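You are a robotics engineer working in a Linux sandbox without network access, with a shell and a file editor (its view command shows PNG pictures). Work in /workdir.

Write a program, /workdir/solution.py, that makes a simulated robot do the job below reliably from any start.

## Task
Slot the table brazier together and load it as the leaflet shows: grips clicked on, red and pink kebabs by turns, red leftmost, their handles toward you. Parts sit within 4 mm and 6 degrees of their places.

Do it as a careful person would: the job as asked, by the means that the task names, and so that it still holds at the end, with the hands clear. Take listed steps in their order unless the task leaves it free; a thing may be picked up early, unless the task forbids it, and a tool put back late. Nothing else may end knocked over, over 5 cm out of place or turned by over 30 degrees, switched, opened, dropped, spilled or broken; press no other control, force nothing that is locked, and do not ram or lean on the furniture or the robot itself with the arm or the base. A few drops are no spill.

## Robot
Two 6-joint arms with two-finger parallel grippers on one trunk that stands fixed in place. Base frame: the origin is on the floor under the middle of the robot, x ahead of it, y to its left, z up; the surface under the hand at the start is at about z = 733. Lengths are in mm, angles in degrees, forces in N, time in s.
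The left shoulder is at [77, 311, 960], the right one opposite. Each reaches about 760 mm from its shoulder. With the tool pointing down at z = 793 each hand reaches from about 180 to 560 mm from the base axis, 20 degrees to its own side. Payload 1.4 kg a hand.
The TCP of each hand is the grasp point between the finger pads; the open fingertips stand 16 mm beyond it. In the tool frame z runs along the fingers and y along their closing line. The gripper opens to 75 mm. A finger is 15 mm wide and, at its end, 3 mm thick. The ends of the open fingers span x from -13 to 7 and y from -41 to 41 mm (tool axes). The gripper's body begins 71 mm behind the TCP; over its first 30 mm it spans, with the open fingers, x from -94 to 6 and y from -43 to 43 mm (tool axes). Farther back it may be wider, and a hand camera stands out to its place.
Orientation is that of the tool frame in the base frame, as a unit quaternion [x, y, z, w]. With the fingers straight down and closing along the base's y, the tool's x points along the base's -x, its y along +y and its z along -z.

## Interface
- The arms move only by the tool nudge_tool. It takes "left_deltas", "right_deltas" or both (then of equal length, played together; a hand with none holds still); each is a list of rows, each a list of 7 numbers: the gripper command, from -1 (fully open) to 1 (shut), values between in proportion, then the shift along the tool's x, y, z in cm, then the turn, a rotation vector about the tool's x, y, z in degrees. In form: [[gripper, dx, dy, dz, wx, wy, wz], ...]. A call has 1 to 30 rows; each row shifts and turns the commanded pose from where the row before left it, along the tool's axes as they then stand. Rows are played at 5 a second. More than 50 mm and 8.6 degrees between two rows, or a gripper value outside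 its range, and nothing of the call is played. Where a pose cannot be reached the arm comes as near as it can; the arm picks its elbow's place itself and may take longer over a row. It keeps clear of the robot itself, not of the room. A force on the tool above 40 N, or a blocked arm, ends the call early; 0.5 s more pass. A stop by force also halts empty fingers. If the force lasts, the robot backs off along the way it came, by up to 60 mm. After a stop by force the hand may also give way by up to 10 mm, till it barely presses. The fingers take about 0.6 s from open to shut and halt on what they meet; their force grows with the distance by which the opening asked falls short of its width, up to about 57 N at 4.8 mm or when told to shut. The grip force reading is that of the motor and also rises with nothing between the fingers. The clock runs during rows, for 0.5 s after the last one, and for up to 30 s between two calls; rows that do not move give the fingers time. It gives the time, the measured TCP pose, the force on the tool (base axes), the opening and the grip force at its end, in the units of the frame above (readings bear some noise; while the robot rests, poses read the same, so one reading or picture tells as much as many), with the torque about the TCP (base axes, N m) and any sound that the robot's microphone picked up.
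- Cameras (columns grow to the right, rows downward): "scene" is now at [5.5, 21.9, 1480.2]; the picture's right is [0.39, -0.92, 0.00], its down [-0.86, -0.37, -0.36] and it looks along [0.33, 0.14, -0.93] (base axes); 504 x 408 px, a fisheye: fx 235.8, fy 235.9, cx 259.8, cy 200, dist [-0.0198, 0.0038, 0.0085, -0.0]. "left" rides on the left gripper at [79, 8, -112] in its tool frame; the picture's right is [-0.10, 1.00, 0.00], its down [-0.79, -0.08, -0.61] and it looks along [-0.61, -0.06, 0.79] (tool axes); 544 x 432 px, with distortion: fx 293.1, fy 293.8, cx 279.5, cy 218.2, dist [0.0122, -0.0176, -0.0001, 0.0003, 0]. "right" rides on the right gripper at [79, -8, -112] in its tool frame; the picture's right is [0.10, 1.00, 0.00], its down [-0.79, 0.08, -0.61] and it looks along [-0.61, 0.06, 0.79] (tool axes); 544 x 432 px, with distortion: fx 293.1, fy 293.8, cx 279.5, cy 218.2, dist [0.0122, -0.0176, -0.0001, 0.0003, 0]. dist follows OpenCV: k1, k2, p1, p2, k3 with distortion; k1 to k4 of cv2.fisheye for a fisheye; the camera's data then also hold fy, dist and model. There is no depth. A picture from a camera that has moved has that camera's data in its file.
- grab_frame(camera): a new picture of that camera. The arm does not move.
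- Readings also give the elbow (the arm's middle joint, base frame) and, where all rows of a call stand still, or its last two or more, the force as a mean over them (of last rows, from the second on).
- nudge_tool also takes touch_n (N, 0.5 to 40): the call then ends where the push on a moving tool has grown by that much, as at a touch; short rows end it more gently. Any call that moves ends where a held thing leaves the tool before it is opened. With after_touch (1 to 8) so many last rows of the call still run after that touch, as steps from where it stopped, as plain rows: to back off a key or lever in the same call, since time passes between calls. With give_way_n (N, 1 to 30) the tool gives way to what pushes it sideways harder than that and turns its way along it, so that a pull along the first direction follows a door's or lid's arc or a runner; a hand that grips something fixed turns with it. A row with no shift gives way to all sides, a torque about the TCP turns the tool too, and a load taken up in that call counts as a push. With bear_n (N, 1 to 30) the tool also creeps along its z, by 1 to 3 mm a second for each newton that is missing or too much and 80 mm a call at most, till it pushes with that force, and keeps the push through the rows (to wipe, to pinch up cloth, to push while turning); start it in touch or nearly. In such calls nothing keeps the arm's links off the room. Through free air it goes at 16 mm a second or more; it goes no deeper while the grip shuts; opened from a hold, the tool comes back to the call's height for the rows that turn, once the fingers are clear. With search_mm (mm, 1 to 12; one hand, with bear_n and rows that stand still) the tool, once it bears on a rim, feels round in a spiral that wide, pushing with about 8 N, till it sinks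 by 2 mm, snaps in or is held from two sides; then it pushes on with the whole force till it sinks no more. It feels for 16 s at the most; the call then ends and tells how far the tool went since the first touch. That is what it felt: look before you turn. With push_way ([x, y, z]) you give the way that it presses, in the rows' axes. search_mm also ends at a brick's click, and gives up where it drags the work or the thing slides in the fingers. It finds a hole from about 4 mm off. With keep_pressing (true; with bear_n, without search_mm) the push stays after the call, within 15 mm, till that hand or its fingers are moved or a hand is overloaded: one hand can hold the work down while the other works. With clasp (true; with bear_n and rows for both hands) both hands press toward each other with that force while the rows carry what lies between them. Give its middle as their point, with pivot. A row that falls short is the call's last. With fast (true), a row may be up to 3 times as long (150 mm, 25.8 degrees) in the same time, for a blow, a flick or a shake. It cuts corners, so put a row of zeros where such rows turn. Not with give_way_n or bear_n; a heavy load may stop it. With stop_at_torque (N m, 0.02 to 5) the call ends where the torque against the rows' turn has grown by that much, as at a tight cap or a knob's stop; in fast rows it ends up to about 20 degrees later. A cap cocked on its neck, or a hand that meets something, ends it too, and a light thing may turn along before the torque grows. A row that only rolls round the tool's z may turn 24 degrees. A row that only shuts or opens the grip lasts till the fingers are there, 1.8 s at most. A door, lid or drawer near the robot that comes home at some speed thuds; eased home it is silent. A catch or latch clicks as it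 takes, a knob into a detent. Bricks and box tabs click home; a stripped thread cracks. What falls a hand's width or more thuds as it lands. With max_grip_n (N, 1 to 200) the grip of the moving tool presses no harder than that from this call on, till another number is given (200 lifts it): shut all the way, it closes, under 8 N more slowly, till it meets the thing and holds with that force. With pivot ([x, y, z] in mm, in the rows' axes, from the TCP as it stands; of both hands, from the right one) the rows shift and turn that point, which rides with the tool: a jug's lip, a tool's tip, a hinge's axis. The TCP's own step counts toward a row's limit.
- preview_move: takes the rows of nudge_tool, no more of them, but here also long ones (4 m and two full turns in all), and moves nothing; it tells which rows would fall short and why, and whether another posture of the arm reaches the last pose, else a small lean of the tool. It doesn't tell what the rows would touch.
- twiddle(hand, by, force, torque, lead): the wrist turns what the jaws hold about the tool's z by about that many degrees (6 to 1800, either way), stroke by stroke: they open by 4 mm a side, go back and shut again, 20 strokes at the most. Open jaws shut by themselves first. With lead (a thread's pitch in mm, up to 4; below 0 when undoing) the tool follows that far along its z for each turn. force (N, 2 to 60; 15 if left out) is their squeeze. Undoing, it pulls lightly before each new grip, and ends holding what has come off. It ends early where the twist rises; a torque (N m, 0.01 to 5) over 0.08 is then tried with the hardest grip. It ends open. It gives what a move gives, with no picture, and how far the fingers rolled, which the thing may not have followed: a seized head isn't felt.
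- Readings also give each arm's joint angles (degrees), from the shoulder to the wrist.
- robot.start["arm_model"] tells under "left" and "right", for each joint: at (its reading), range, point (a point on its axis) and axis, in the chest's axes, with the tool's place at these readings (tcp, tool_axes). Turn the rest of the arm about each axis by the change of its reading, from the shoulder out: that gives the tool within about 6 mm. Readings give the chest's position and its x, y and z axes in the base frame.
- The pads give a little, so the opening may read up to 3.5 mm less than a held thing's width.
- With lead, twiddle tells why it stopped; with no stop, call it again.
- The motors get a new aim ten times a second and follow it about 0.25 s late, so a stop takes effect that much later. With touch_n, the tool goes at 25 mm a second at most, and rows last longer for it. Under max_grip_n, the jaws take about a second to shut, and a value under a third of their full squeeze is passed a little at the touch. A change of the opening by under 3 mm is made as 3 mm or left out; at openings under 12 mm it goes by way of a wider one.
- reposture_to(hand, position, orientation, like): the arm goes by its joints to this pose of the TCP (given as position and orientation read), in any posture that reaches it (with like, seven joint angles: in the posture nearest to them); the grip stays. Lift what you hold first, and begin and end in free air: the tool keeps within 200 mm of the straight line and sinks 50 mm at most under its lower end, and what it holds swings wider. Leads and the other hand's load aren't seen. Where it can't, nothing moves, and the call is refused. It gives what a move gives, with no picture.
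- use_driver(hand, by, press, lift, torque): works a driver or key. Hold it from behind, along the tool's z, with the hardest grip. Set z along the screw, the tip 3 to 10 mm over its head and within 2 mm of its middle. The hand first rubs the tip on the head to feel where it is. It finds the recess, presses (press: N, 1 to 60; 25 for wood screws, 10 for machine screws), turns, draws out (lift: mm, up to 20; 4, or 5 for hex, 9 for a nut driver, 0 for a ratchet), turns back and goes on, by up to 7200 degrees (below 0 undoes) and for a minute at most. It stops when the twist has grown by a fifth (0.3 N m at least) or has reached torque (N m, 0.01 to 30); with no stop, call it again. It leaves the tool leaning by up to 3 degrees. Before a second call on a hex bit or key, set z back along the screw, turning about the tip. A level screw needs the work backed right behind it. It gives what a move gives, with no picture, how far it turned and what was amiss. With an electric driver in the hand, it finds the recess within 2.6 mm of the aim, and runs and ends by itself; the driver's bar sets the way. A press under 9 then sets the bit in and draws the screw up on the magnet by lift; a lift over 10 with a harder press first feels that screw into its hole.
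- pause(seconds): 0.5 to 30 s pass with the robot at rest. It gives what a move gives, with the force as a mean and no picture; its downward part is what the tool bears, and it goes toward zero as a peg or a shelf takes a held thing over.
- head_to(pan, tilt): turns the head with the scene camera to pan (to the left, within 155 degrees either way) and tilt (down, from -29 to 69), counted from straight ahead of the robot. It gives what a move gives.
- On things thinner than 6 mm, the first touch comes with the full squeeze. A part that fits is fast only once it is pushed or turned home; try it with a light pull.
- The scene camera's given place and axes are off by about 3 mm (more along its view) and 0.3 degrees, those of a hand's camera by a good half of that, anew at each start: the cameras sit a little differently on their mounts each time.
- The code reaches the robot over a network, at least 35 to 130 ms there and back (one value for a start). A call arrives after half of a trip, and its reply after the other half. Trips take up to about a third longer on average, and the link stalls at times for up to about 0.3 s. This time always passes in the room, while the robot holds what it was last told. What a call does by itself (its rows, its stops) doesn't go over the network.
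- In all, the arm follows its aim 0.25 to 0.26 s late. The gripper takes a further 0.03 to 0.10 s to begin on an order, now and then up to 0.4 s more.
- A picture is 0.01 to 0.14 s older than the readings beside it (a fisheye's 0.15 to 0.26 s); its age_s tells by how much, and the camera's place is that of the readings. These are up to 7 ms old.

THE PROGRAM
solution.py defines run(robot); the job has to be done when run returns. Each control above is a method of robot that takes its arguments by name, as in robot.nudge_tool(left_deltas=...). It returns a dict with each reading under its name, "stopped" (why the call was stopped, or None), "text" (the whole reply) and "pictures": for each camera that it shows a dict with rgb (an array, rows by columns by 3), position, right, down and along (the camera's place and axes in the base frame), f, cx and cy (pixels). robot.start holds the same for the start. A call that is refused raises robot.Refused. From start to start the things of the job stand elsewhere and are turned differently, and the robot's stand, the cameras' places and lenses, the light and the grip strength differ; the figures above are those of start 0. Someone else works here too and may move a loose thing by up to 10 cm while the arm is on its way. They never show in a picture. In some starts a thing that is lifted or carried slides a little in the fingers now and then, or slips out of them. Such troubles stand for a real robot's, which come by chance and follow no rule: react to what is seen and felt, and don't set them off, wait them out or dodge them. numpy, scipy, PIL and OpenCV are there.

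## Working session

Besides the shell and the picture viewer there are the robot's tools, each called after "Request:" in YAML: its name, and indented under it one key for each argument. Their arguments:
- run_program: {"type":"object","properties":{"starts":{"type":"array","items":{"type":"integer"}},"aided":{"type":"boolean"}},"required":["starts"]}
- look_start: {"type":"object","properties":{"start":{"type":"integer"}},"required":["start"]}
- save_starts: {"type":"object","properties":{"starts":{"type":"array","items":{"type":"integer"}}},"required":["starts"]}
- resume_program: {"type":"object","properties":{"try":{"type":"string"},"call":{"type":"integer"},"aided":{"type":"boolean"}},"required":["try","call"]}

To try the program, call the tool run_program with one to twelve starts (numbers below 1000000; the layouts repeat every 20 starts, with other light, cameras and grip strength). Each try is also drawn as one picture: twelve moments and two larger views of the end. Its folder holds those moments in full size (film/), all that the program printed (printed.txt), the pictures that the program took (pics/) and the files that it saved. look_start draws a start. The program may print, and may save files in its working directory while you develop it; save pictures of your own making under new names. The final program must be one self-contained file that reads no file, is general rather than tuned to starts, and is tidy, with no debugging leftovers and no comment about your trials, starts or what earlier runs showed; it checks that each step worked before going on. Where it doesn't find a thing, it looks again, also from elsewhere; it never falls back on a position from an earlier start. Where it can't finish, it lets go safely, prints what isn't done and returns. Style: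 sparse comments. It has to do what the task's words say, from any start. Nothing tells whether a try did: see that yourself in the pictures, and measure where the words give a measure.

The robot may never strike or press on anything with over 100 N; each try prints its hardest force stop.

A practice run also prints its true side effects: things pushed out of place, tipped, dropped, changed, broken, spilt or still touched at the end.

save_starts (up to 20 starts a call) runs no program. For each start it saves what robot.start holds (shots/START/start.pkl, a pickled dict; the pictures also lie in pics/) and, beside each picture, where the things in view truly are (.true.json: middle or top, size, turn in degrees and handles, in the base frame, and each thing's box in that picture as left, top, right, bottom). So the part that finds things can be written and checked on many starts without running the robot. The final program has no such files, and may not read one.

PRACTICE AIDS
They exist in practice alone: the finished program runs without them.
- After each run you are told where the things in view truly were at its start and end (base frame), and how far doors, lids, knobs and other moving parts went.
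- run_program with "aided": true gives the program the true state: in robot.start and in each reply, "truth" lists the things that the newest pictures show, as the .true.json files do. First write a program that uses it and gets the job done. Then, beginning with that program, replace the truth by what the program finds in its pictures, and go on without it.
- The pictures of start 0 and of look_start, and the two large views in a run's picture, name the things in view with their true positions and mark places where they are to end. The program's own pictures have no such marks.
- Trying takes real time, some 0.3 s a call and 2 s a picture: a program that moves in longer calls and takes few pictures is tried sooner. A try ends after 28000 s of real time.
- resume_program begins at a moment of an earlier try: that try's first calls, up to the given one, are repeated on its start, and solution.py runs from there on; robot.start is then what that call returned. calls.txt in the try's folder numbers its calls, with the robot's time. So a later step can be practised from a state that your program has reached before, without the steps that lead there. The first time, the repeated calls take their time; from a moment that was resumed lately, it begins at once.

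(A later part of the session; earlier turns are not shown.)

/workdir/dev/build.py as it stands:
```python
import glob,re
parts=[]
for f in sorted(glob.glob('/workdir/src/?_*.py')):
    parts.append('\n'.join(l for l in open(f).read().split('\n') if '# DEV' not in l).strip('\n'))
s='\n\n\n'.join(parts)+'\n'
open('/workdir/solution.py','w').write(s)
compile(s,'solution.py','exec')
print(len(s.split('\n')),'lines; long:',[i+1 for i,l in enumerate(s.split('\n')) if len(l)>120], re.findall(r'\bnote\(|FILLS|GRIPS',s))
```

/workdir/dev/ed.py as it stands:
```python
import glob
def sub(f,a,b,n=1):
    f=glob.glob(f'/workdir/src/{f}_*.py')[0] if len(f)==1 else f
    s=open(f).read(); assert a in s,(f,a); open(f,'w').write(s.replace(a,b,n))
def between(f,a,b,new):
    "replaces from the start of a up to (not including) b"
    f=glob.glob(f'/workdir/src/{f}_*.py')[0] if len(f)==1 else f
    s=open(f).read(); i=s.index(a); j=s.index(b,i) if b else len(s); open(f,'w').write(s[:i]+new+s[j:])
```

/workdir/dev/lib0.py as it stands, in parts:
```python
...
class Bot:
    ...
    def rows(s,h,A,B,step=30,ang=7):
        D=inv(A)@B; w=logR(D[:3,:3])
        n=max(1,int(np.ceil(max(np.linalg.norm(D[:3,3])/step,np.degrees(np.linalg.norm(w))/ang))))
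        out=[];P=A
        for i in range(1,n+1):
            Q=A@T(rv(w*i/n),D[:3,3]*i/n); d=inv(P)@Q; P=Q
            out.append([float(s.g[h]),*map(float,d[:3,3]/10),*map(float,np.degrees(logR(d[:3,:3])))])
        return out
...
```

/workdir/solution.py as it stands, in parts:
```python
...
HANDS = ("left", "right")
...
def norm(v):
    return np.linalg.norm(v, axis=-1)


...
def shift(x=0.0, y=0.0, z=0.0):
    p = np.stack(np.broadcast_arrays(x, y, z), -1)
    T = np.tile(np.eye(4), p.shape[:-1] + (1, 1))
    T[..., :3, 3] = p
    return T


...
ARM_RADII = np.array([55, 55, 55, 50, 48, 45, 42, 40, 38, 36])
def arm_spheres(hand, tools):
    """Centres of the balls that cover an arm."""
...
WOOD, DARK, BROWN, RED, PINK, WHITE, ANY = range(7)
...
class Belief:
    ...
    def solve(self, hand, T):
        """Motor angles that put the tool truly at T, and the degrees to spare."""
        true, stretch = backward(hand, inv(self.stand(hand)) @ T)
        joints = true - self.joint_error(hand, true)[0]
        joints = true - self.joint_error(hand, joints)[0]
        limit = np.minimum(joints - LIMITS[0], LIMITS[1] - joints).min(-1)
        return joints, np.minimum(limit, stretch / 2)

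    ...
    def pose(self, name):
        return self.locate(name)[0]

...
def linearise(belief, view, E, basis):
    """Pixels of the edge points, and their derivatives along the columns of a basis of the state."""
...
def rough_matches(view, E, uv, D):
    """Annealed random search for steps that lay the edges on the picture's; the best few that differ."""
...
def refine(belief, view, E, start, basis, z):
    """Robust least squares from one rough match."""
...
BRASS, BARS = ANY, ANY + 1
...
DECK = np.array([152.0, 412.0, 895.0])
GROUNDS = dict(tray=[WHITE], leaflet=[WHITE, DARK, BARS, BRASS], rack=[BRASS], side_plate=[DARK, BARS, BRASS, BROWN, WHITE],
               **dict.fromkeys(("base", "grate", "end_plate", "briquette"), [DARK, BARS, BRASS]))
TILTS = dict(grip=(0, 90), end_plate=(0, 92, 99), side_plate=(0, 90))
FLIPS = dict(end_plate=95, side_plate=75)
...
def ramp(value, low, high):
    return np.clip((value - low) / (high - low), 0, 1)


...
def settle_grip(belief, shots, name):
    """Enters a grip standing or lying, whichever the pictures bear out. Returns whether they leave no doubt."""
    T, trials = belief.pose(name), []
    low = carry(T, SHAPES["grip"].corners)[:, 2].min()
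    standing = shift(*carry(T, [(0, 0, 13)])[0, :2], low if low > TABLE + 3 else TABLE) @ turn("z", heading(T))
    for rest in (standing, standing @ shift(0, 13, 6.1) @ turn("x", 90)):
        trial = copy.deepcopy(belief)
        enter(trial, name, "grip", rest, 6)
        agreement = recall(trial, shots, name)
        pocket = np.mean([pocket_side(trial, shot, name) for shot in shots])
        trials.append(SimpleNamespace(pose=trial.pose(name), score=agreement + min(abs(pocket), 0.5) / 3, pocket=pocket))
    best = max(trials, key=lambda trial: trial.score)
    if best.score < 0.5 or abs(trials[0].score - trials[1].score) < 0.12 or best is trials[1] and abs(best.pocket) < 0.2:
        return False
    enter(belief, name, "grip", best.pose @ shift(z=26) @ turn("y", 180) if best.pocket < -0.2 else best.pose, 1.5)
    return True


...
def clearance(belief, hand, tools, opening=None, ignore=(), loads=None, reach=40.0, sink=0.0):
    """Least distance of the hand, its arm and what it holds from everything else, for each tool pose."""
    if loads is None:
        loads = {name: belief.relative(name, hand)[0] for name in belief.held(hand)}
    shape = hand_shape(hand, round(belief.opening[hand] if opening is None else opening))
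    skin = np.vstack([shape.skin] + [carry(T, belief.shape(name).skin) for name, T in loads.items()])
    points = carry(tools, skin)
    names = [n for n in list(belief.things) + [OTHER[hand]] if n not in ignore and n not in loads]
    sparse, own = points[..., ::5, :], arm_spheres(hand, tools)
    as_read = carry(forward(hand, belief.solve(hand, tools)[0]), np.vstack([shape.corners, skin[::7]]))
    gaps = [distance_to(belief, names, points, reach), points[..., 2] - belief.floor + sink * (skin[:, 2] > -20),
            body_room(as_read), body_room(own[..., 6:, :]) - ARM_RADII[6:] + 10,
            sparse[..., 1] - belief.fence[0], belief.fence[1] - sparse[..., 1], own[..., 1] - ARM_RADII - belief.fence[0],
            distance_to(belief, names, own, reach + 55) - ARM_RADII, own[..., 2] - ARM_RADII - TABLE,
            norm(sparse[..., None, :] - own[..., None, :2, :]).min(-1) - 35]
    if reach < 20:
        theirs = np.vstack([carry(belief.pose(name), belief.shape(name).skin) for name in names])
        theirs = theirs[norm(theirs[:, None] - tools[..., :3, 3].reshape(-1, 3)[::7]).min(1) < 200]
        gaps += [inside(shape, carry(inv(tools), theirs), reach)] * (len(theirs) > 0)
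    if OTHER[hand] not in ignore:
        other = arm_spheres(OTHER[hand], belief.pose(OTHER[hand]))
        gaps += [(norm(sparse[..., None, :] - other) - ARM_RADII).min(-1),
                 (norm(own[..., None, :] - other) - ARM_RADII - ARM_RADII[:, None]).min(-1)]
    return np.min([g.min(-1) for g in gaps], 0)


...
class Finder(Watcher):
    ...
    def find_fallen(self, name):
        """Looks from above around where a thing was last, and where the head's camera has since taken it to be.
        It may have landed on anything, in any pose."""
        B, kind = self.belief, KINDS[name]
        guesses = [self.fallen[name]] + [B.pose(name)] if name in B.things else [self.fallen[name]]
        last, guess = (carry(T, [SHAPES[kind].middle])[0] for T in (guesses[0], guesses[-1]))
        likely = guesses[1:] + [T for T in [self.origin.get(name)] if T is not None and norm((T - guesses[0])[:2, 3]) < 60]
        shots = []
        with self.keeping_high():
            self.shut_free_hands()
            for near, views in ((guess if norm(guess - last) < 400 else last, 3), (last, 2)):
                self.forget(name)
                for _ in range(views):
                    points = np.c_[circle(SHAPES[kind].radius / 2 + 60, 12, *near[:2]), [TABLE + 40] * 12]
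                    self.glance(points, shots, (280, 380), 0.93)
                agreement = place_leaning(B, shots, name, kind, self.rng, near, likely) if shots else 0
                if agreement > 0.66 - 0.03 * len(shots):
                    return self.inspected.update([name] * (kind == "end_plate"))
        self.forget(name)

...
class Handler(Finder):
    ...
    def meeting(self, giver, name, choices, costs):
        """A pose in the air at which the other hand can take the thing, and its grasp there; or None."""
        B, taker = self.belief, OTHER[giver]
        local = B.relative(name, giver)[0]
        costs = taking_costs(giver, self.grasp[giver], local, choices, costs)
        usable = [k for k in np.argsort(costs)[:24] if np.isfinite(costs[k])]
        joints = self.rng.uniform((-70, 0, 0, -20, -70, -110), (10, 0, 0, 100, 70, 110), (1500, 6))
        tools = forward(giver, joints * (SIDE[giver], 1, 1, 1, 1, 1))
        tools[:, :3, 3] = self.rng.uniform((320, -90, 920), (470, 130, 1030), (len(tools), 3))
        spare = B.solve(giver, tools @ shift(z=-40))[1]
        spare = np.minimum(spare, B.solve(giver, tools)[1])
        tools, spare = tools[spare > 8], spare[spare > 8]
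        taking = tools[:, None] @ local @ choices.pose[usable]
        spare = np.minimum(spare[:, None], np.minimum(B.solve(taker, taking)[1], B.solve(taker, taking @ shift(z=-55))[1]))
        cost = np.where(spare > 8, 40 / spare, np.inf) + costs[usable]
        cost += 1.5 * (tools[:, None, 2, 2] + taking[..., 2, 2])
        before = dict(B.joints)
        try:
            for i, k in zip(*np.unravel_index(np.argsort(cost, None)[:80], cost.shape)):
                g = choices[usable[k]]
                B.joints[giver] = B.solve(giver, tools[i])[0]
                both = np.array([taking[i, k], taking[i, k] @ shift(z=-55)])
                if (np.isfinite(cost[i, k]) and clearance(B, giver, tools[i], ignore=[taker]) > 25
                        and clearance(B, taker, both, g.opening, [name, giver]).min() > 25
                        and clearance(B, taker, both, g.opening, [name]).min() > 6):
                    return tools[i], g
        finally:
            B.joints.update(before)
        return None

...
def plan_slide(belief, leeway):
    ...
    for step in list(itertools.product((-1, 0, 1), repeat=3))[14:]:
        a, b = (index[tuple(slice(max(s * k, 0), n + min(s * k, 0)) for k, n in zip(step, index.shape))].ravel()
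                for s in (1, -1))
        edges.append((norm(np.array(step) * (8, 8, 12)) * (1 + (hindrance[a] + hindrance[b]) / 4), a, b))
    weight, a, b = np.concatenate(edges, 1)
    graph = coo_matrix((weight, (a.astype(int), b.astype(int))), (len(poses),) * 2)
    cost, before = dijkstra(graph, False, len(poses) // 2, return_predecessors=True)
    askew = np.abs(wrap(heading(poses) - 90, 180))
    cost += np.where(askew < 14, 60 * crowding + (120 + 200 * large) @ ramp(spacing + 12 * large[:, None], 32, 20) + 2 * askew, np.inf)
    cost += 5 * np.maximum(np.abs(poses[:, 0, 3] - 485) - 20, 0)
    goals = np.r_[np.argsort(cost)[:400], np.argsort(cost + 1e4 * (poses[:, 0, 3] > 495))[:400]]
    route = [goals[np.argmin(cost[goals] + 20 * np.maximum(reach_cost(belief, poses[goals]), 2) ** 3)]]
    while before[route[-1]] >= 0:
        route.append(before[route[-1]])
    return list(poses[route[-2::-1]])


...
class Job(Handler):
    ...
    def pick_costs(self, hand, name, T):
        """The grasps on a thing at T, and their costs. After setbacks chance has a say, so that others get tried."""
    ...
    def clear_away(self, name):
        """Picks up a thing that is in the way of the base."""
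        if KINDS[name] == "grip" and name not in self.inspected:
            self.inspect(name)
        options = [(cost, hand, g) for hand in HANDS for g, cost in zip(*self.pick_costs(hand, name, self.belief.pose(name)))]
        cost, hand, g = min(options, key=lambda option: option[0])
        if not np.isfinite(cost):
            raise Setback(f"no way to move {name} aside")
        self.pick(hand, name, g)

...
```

```bash
cd /workdir; cat src/d_vision.py
```

```text
from c_belief import *  # DEV


# ---------------------------------------------------------------- vision

TO_RGB = np.array([[1, 1, 1], [2 / 3, -1 / 3, -1 / 3], [1 / 3, 1 / 3, -2 / 3]])
TO_COLOUR = np.linalg.inv(TO_RGB)
# Brightness, hue and saturation, weighted so that shadows count for little.
METRIC = np.array([[0.8, 0, 0], [0, 4.5, 0.8], [0, -2.25, 1.6]])
TO_FEATURE = (TO_COLOUR @ METRIC).astype(np.float32)


def sample(image, uv):
    flat = np.asarray(uv, np.float32).reshape(-1, 2)
    maps = np.pad(flat, ((0, -len(flat) % 1024), (0, 0))).reshape(-1, 1024, 2)
    out = cv2.remap(image, maps, None, cv2.INTER_LINEAR, borderMode=cv2.BORDER_REPLICATE)
    return out.reshape(-1, *image.shape[2:])[:len(flat)].reshape(uv.shape[:-1] + image.shape[2:])


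class View:
    """One picture with its lens."""

    def __init__(self, camera, picture):
        self.camera, self.key = camera, (camera, "mount")
        self.rgb = np.ascontiguousarray(picture["rgb"], np.float32)
        self.log = np.log(self.rgb + 8)
        self.features = self.log @ TO_FEATURE
        self.size = np.array(self.rgb.shape[1::-1])
        self.focal = np.array([picture["f"], picture.get("fy", picture["f"])], float)
        self.centre = np.array([picture["cx"], picture["cy"]], float)
        self.dist = np.r_[picture.get("dist", []), np.zeros(5)]
        self.fisheye = "fish" in str(picture.get("model"))

    def project(self, X):
        """Pixels of points given in the camera's frame."""
        k = self.dist
        if self.fisheye:
            r = np.maximum(norm(X[..., :2]), 1e-6)
            t = np.minimum(np.arctan2(r, X[..., 2]), 1.5)
            xy = X[..., :2] * (t * (1 + k[0] * t ** 2 + k[1] * t ** 4 + k[2] * t ** 6 + k[3] * t ** 8) / r)[..., None]
        else:
            x, y = np.moveaxis(np.clip(X[..., :2] / np.maximum(X[..., 2:], 1e-3), -50, 50), -1, 0)
            r = np.minimum(x * x + y * y, 2)
            f = 1 + k[0] * r + k[1] * r ** 2 + k[4] * r ** 3
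            xy = np.stack([x * f + 2 * k[2] * x * y + k[3] * (r + 2 * x * x),
                           y * f + 2 * k[3] * x * y + k[2] * (r + 2 * y * y)], -1)
        return xy * self.focal + self.centre

    def inside(self, uv, border=5):
        return ((uv > border) & (uv < self.size - 1 - border)).all(-1)


def cast(belief, camera, eye, points, skip=(), grow=1.5):
    """For rays from the eye through the points: where each enters and leaves each solid (1 is the point)."""
    names = [n for n in list(belief.things) + list(HANDS) if n not in skip]
    S = belief.solids(names)
    pad = np.repeat(np.where(np.isin(S.owners, HANDS), grow, -0.3), S.counts)
    room = (pad - S.planes @ np.r_[eye, 1]).astype(np.float32)
    slope = (points - eye).astype(np.float32) @ S.planes[:, :3].T.astype(np.float32)
    t = room / np.where(np.abs(slope) < 1e-6, np.float32(1e-6), slope)
    enter = np.maximum.reduceat(np.where(slope <= -1e-6, t, np.float32(-1e6)), S.starts, 1)
    leave = np.minimum.reduceat(np.where(slope > -1e-6, t, np.float32(1e6)), S.starts, 1)
    hit = (enter < leave) & (leave > 0)
    if camera in HANDS:
        hit[:, np.flatnonzero(S.owners == camera)[belief.shape(camera).body:]] = False
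    return np.where(hit, enter, np.inf), leave, S


def behind_arms(belief, camera, eye, points):
    balls = np.vstack([arm_spheres(hand, belief.pose(hand)) for hand in HANDS if hand != camera]) - eye
    rays = unit(points - eye)
    along = np.clip(rays @ balls.T, 0, norm(points - eye)[:, None])
    return (norm(along[..., None] * rays[:, None] - balls) < np.resize(ARM_RADII, len(balls))).any(1)


def visible_edges(belief, view, names):
    """Points on the things' edges that the camera should see, with the contrast expected across each."""
    if not names:
        return None
    C = belief.pose(view.key)
    eye, rows = C[:3, 3], []
    for k, name in enumerate(names):
        T, s = belief.pose(name), belief.shape(name).samples
        X = carry(T, s[:, :3])
        along, n1, n2 = (s[:, i:i + 3] @ T[:3, :3].T for i in (3, 6, 9))
        ray, scale = unit(eye - X), view.focal[0] / norm(eye - X)
        f1, f2 = (n1 * ray).sum(1), (n2 * ray).sum(1)
        crease = (f1 > 0) & (f2 > 0)
        keep = np.where(crease, np.minimum(f1 * s[:, 12], f2 * s[:, 13]) * scale > 3, np.maximum(f1, f2) > 0)
        keep &= view.inside(view.project(carry(inv(C), X))) & (np.abs((along * ray).sum(1)) < 0.97)
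        rows.append(np.c_[s, X, along, n1 + n2, scale, crease, np.full(len(s), k)][keep])
    rows = np.vstack(rows)
    if not len(rows):
        return None
    X, owner = rows[:, 17:20], rows[:, 28].astype(int)
    enter, leave, S = cast(belief, view.camera, eye, X)
    depth = norm(X - eye)[:, None]
    own = S.owners == np.array(names)[owner][:, None]
    ahead = (enter - 1) * depth < -1.0
    blocking = ahead & ~(own & (((1 - leave) * depth < 1) & ((leave - enter) * depth < 8)
                                | np.isin(S.owners, HANDS)))
    behind = np.where(ahead | (own & ((enter - 1) * depth < 5)), np.inf, enter)
    to_table = (TABLE - eye[2]) / np.minimum(X[:, 2] - eye[2], -1e-6)
    foot = eye + (X - eye) * to_table[:, None]
    ground = np.where((np.abs(foot[:, 0] - 530) < 320) & (np.abs(foot[:, 1]) < 650), WOOD, ANY)
    backdrop = np.where(behind.min(1) < to_table, S.colours[behind.argmin(1)], ground)
    colour = rows[:, 15].astype(int)
    contrast = (COLOURS[backdrop] - COLOURS[colour]) @ METRIC
    contrast[(rows[:, 27] > 0) | (backdrop == ANY) | (colour == ANY) | (norm(contrast) < 0.4)] = 0
    keep = ~blocking.any(1) & ~behind_arms(belief, view.camera, eye, X)
    if not keep.any():
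        return None
    rows, X, owner = rows[keep], X[keep], owner[keep]
    uv = view.project(carry(inv(C), X))
    tangent = view.project(carry(inv(C), X + rows[:, 20:23])) - uv
    across = unit(tangent)[:, ::-1] * (1, -1)
    across *= np.where(((view.project(carry(inv(C), X + rows[:, 23:26])) - uv) * across).sum(1) < 0, -1, 1)[:, None]
    pixels = norm(tangent) * rows[:, 14]
    line = np.unique(owner * 10000 + rows[:, 16], return_inverse=True)[1]
    length = np.bincount(line, pixels)[line]
    count = pixels / length * np.minimum(length / 10, np.sqrt(length / 10))
    return SimpleNamespace(names=names, owner=owner, local=rows[:, :3], across=across, contrast=contrast[keep],
                           count=count, sigma=np.hypot(0.4, rows[:, 16] % 1 * 10 * rows[:, 26]), line=rows[:, 16], uv=uv)


def linearise(belief, view, E, basis):
    """Pixels of the edge points, and their derivatives along the columns of a basis of the state."""
    C, camera = belief.locate(view.key)
    uv, D = np.zeros((len(E.owner), 2)), np.zeros((len(E.owner), 2, basis.shape[1]))
    for k, name in enumerate(E.names):
        mine = E.owner == k
        if mine.any():
            T, G = belief.locate(name)
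            X = carry(inv(C) @ T, E.local[mine])
            twist = adjoint(inv(C)) @ (G - camera) @ basis
            uv[mine] = view.project(X)
            lens = np.stack([view.project(X + 0.1 * e) - uv[mine] for e in np.eye(3)], -1) * 10
            D[mine] = lens @ (twist[:3] + DEG * np.cross(twist[3:].T, X[:, None]).transpose(0, 2, 1))
    return uv, D


def rough_matches(view, E, uv, D):
    """Annealed random search for steps that lay the edges on the picture's; the best few that differ."""
    rng = np.random.default_rng(0)
    _, reach, axes = np.linalg.svd(D.reshape(-1, D.shape[2]) / np.sqrt(len(uv)), full_matrices=False)
    if reach[0] < 1.0:
        return np.zeros((1, D.shape[2]))
    axes, reach = axes[reach > 0.5][:8], reach[reach > 0.5][:8]
    weight = E.count * np.where(norm(E.contrast) > 0, 1, 0.6)
    pick = np.searchsorted(np.cumsum(weight), (np.arange(200) + 0.5) * weight.sum() / 200)
    pick, times = np.unique(pick, return_counts=True)
    weight = times / 200 * min(weight.sum(), 40) * 1.5
    move = (D[pick] @ axes.T).astype(np.float32).reshape(-1, len(axes))
    signed, way = norm(E.contrast[pick]) > 0, (unit(E.contrast[pick]) / 0.35).astype(np.float32)
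    scale = float(np.clip(reach[0] / 3, 1.3, 7))
    z = rng.normal(size=(int(np.clip(60 * np.prod(1 + reach / scale), 400, 9000)), len(axes))) * 1.25
    z[0] = 0
    while True:
        soft = cv2.GaussianBlur(view.features, (0, 0), scale * 0.55)
        at = uv[pick].astype(np.float32) + (z.astype(np.float32) @ move.T).reshape(len(z), -1, 2)
        off = (E.across[pick] * scale).astype(np.float32)
        step = sample(soft, at + off) - sample(soft, at - off)
        fit = np.tanh(np.where(signed, np.einsum("pnc,nc->pn", step, way),
                               np.sqrt(np.einsum("pnc,pnc->pn", step, step)) / 0.35))
        z = z[np.argsort(0.35 * (z ** 2).sum(1) - fit @ weight)]
        best = []
        while len(z) and len(best) < 30:
            best.append(z[0])
            z = z[norm((z - z[0]) * reach) > (2.0 if scale == 1 else 0.8 * scale)]
        if scale == 1:
            return np.array(best[:4]) @ axes
        scale = max(scale / 1.45, 1)
        z = np.repeat(best, 8 + 120 // np.arange(2, len(best) + 2), 0)
        z = np.vstack([best, z + rng.normal(size=z.shape) * np.minimum(scale / reach / 2, 0.6)])


def find_peaks(view, E, uv):
    """Offsets and strengths of the picture's edges across each model edge."""
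    t = np.arange(-6, 6.01, 0.5)
    along = E.across[:, ::-1] * (1, -1)
    at = uv[:, None] + t[:, None] * E.across[:, None]
    profile = sum(sample(view.rgb, at + s * along[:, None]) for s in (-1.5, -0.5, 0.5, 1.5)) / 4
    slope = (profile[:, 3:] - profile[:, :-3]) / (profile.mean(1, keepdims=True) + 12) @ TO_FEATURE
    signed = (norm(E.contrast) > 0)[:, None]
    r = np.where(signed, (slope * unit(E.contrast)[:, None]).sum(2), norm(slope))
    a, b, c = r[:, :-2], r[:, 1:-1], r[:, 2:]
    offset = t[1:-4] + 0.75 + 0.25 * (a - c) / np.minimum(a - 2 * b + c, -1e-6)
    strength = np.clip((b - np.where(signed, 0.04, 0.07)) / np.maximum(0.15, 0.7 * b.max(1, keepdims=True)), 0, 1)
    peak = (b > a) & (b >= c)
    return np.where(peak, offset, 99), np.where(peak, strength, 0)


def refine(belief, view, E, start, basis, z):
    """Robust least squares from one rough match."""
    for widths in ((1.8, 1.5, 1.3), (1.3, 1.1, 1.0), (1.0, 0.9, 0.9)):
        belief.x = start + basis @ z
        if widths[0] > 1.5:
            E = visible_edges(belief, view, E.names) or E
        uv, D = linearise(belief, view, E, basis)
        J = np.einsum("nk,nkr->nr", E.across, D)
        offset, strength = find_peaks(view, E, uv)
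        origin, index = z, np.arange(len(uv))
        for width in widths:
            miss = offset - (J @ (z - origin))[:, None]
            match = strength / (1 + (miss / (width * E.sigma[:, None] / 0.6)) ** 2) ** 2
            best = match.argmax(1)
            weight = match[index, best] * E.count / E.sigma ** 2
            information = np.eye(len(z)) + (J.T * weight) @ J
            z = np.linalg.solve(information, (J.T * weight) @ (offset[index, best] + J @ origin))
    agree = (np.minimum(2 * strength, 1) * (np.abs(miss) < 2 * E.sigma[:, None])).max(1)
    share = E.count * np.where(norm(E.contrast) > 0, 1, 0.5)
    close = (agree + match[index, best]) @ share / share.sum() / 2
    return SimpleNamespace(z=z, spread=np.linalg.inv(information), seen=E.count.sum(), close=close,
                           quality=agree @ share / share.sum())


def fit(belief, view, names, least=0.55):
    """Lays the things' edges on the picture and updates the belief if they agree."""
    E = visible_edges(belief, view, names)
    if E is None or E.count.sum() < 3:
        return SimpleNamespace(ok=False, moved=False, seen=0.0, quality=0.0, step=0.0)
    H = np.vstack([belief.relative(name, view.key)[1] for name in names])
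    variance, axes = np.linalg.eigh(H @ belief.P @ H.T)
    basis = belief.P @ H.T @ (axes[:, variance > 1e-6] / np.sqrt(variance[variance > 1e-6]))
    start, seen = belief.x.copy(), E.count.sum()
    modes = [refine(belief, view, E, start, basis, z) for z in rough_matches(view, E, *linearise(belief, view, E, basis))]
    score = np.array([min(10 + 1.5 * seen, 70) * m.close * min(m.seen / seen, 1) ** 0.3 - m.z @ m.z / 2 for m in modes])
    best, odds = modes[score.argmax()], np.exp(score - score.max())
    best.step, best.moved = norm(best.z), False
    best.ok = best.quality > least and best.step < 6.5
    belief.x = start + basis @ best.z * best.ok
    if best.ok:
        doubt = sum(p * np.outer(m.z - best.z, m.z - best.z) for p, m in zip(odds / odds.sum(), modes))
        belief.P -= basis @ (np.eye(len(best.z)) - best.spread - doubt) @ basis.T
    return best


def track(belief, view, name, slack=None):
    """Fits a thing where it is believed to be and, if that agrees badly, with more freedom."""
    before = belief.x.copy(), belief.P.copy()
    tight = fit(belief, view, [name])
    if slack is None or tight.seen < 8 or tight.quality > 0.78:
        return tight
    after = belief.x, belief.P
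    belief.x, belief.P = before
    belief.loosen(name, *slack)
    loose = fit(belief, view, [name])
    if loose.ok and loose.quality > tight.quality + 0.1 and loose.seen > 0.6 * tight.seen:
        loose.moved = True
        return loose
    belief.x, belief.P = after
    return tight
```

```bash
cd /workdir/dev; python3 - <<'EOF'
from ed import *
sub('d','''    return SimpleNamespace(names=names, owner=owner, local=rows[:, :3], across=across, contrast=contrast[keep],
                           count=count, sigma=np.hypot(0.4, rows[:, 16] % 1 * 10 * rows[:, 26]), line=rows[:, 16], uv=uv)''',
'''    return SimpleNamespace(names=names, owner=owner, local=rows[:, :3], across=across, contrast=contrast[keep],
                           count=count, sigma=np.hypot(0.4, rows[:, 16] % 1 * 10 * rows[:, 26]), uv=uv)''')
sub('d','''    modes = [refine(belief, view, E, start, basis, z) for z in rough_matches(view, E, *linearise(belief, view, E, basis))]
''','''    matches = rough_matches(view, E, *linearise(belief, view, E, basis))
    modes = [refine(belief, view, E, start, basis, z) for z in matches]
''')
sub('e','''GROUNDS = dict(tray=[WHITE], leaflet=[WHITE, DARK, BARS, BRASS], rack=[BRASS], side_plate=[DARK, BARS, BRASS, BROWN, WHITE],
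''','''GROUNDS = dict(tray=[WHITE], leaflet=[WHITE, DARK, BARS, BRASS], rack=[BRASS],
               side_plate=[DARK, BARS, BRASS, BROWN, WHITE],
''')
sub('e','''        trials.append(SimpleNamespace(pose=trial.pose(name), score=agreement + min(abs(pocket), 0.5) / 3, pocket=pocket))
''','''        score = agreement + min(abs(pocket), 0.5) / 3
        trials.append(SimpleNamespace(pose=trial.pose(name), score=score, pocket=pocket))
''')
sub('e','''    if best.score < 0.5 or abs(trials[0].score - trials[1].score) < 0.12 or best is trials[1] and abs(best.pocket) < 0.2:
''','''    lead = abs(trials[0].score - trials[1].score)
    if best.score < 0.5 or lead < 0.12 or best is trials[1] and abs(best.pocket) < 0.2:
''')
sub('f','''            sparse[..., 1] - belief.fence[0], belief.fence[1] - sparse[..., 1], own[..., 1] - ARM_RADII - belief.fence[0],
''','''            sparse[..., 1] - right, left - sparse[..., 1], own[..., 1] - ARM_RADII - right,
''')
sub('f','''    sparse, own = points[..., ::5, :], arm_spheres(hand, tools)
''','''    sparse, own, (right, left) = points[..., ::5, :], arm_spheres(hand, tools), belief.fence
''')
sub('g','''        likely = guesses[1:] + [T for T in [self.origin.get(name)] if T is not None and norm((T - guesses[0])[:2, 3]) < 60]
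        shots = []
''','''        likely, shots = guesses[1:], []
        if name in self.origin and norm((self.origin[name] - guesses[0])[:2, 3]) < 60:
            likely.append(self.origin[name])
''')
sub('i','''        spare = np.minimum(spare[:, None], np.minimum(B.solve(taker, taking)[1], B.solve(taker, taking @ shift(z=-55))[1]))
''','''        theirs = np.minimum(B.solve(taker, taking)[1], B.solve(taker, taking @ shift(z=-55))[1])
        spare = np.minimum(spare[:, None], theirs)
''')
sub('j','''    cost += np.where(askew < 14, 60 * crowding + (120 + 200 * large) @ ramp(spacing + 12 * large[:, None], 32, 20) + 2 * askew, np.inf)
''','''    hemmed = (120 + 200 * large) @ ramp(spacing + 12 * large[:, None], 32, 20)
    cost += np.where(askew < 14, 60 * crowding + hemmed + 2 * askew, np.inf)
''')
sub('j','''        options = [(cost, hand, g) for hand in HANDS for g, cost in zip(*self.pick_costs(hand, name, self.belief.pose(name)))]
''','''        T = self.belief.pose(name)
        options = [(cost, hand, g) for hand in HANDS for g, cost in zip(*self.pick_costs(hand, name, T))]
''')
EOF
grep -n "E\.line\|\.line\b" *.py ../src/*.py | grep -v "s\.line(" | head; cd ..; python3 dev/build.py; python3 -m pyflakes solution.py 2>/dev/null | head; grep -n "#" solution.py | grep -v "# ---"
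```

```text
fing.py:14:    obs.append((group,h,B2.opening[h],v,B2.mounts[h],pts[good],E.line[good].astype(int),r.quality))
plan2d.py:5:    for y in range(-600,700,100): cv2.line(im,*px(np.array([[0,y],[900,y]])),(215,215,215))
plan2d.py:6:    for x in range(200,900,100): cv2.line(im,*px(np.array([[x,-700],[x,700]])),(215,215,215))
resid.py:7:    for l,o,w,c,r in zip(E.line,off[k,b]/sc,st[k,b],norm(E.contrast)>0,ray): G[int(l),bool(c)].append((o,w,*r))
t1.py:28:        if r.ok: log.append((B.things[n].kind,r.E.line,r.miss*0.35/np.sqrt(r.E.sigma**2-.16),r.match,norm(r.E.contrast)>0,r.E.count))
t3.py:28:            for l,m,w,c in zip(r.E.line,mm,r.match,r.E.contrast): log.setdefault((B.things[n].kind,int(l)),[]).append((m,w,norm(c)>0))
t33.py:11:    for t in range(-120,121,10): cv2.line(im,(int((t+125)*5),0),(int((t+125)*5),15+10*(t%50==0)),(0,0,255),1)
t33.py:12:    for t in range(-60,61,10): cv2.line(im,(0,int((t+70)*5)),(15+10*(t==0),int((t+70)*5)),(0,0,255),1)
t41.py:8:    y=int((880-B.front)*sc); cv2.line(im,(0,y),(2000,y),(0,0,255),1)
../src/b_shapes.py:40:                self.line(loops[end][i], loops[end][i] + step[i], (out[i], axis * (2 * end - 1)), colour,
2674 lines; long: [] []
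165:# Log brightness, log red/green and log green/blue, relative to the table top.
381:# Corners of the finger on the +y side, with its pad at y = 0.
588:# Brightness, hue and saturation, weighted so that shadows count for little.
1069:    # Within the dark brazier, a thing shows by its smooth faces and by edges that are not the brazier's own.
1074:    # Bare metal mirrors the room, so it may have any colour but that of the known things.
1102:    # A briquette is the same on each of its six faces; how a kebab is rolled hardly shows.
1856:    # Mince dents under any grip that could hold the skewer level by its handle.
2186:                # The support rocks in its sockets; the part takes it along to where it stands upright.
2378:                # Pushed by a hand that leans much, a part locks in its guides.
```

```bash
cd /workdir; cp solution.py bak/solution_051.py; rm -rf bak/src_ctx14b; cp -r src bak/src_ctx14b; df -h /workdir | tail -1
```

```text
/dev/vda        252G   36G   46G  45% /
```

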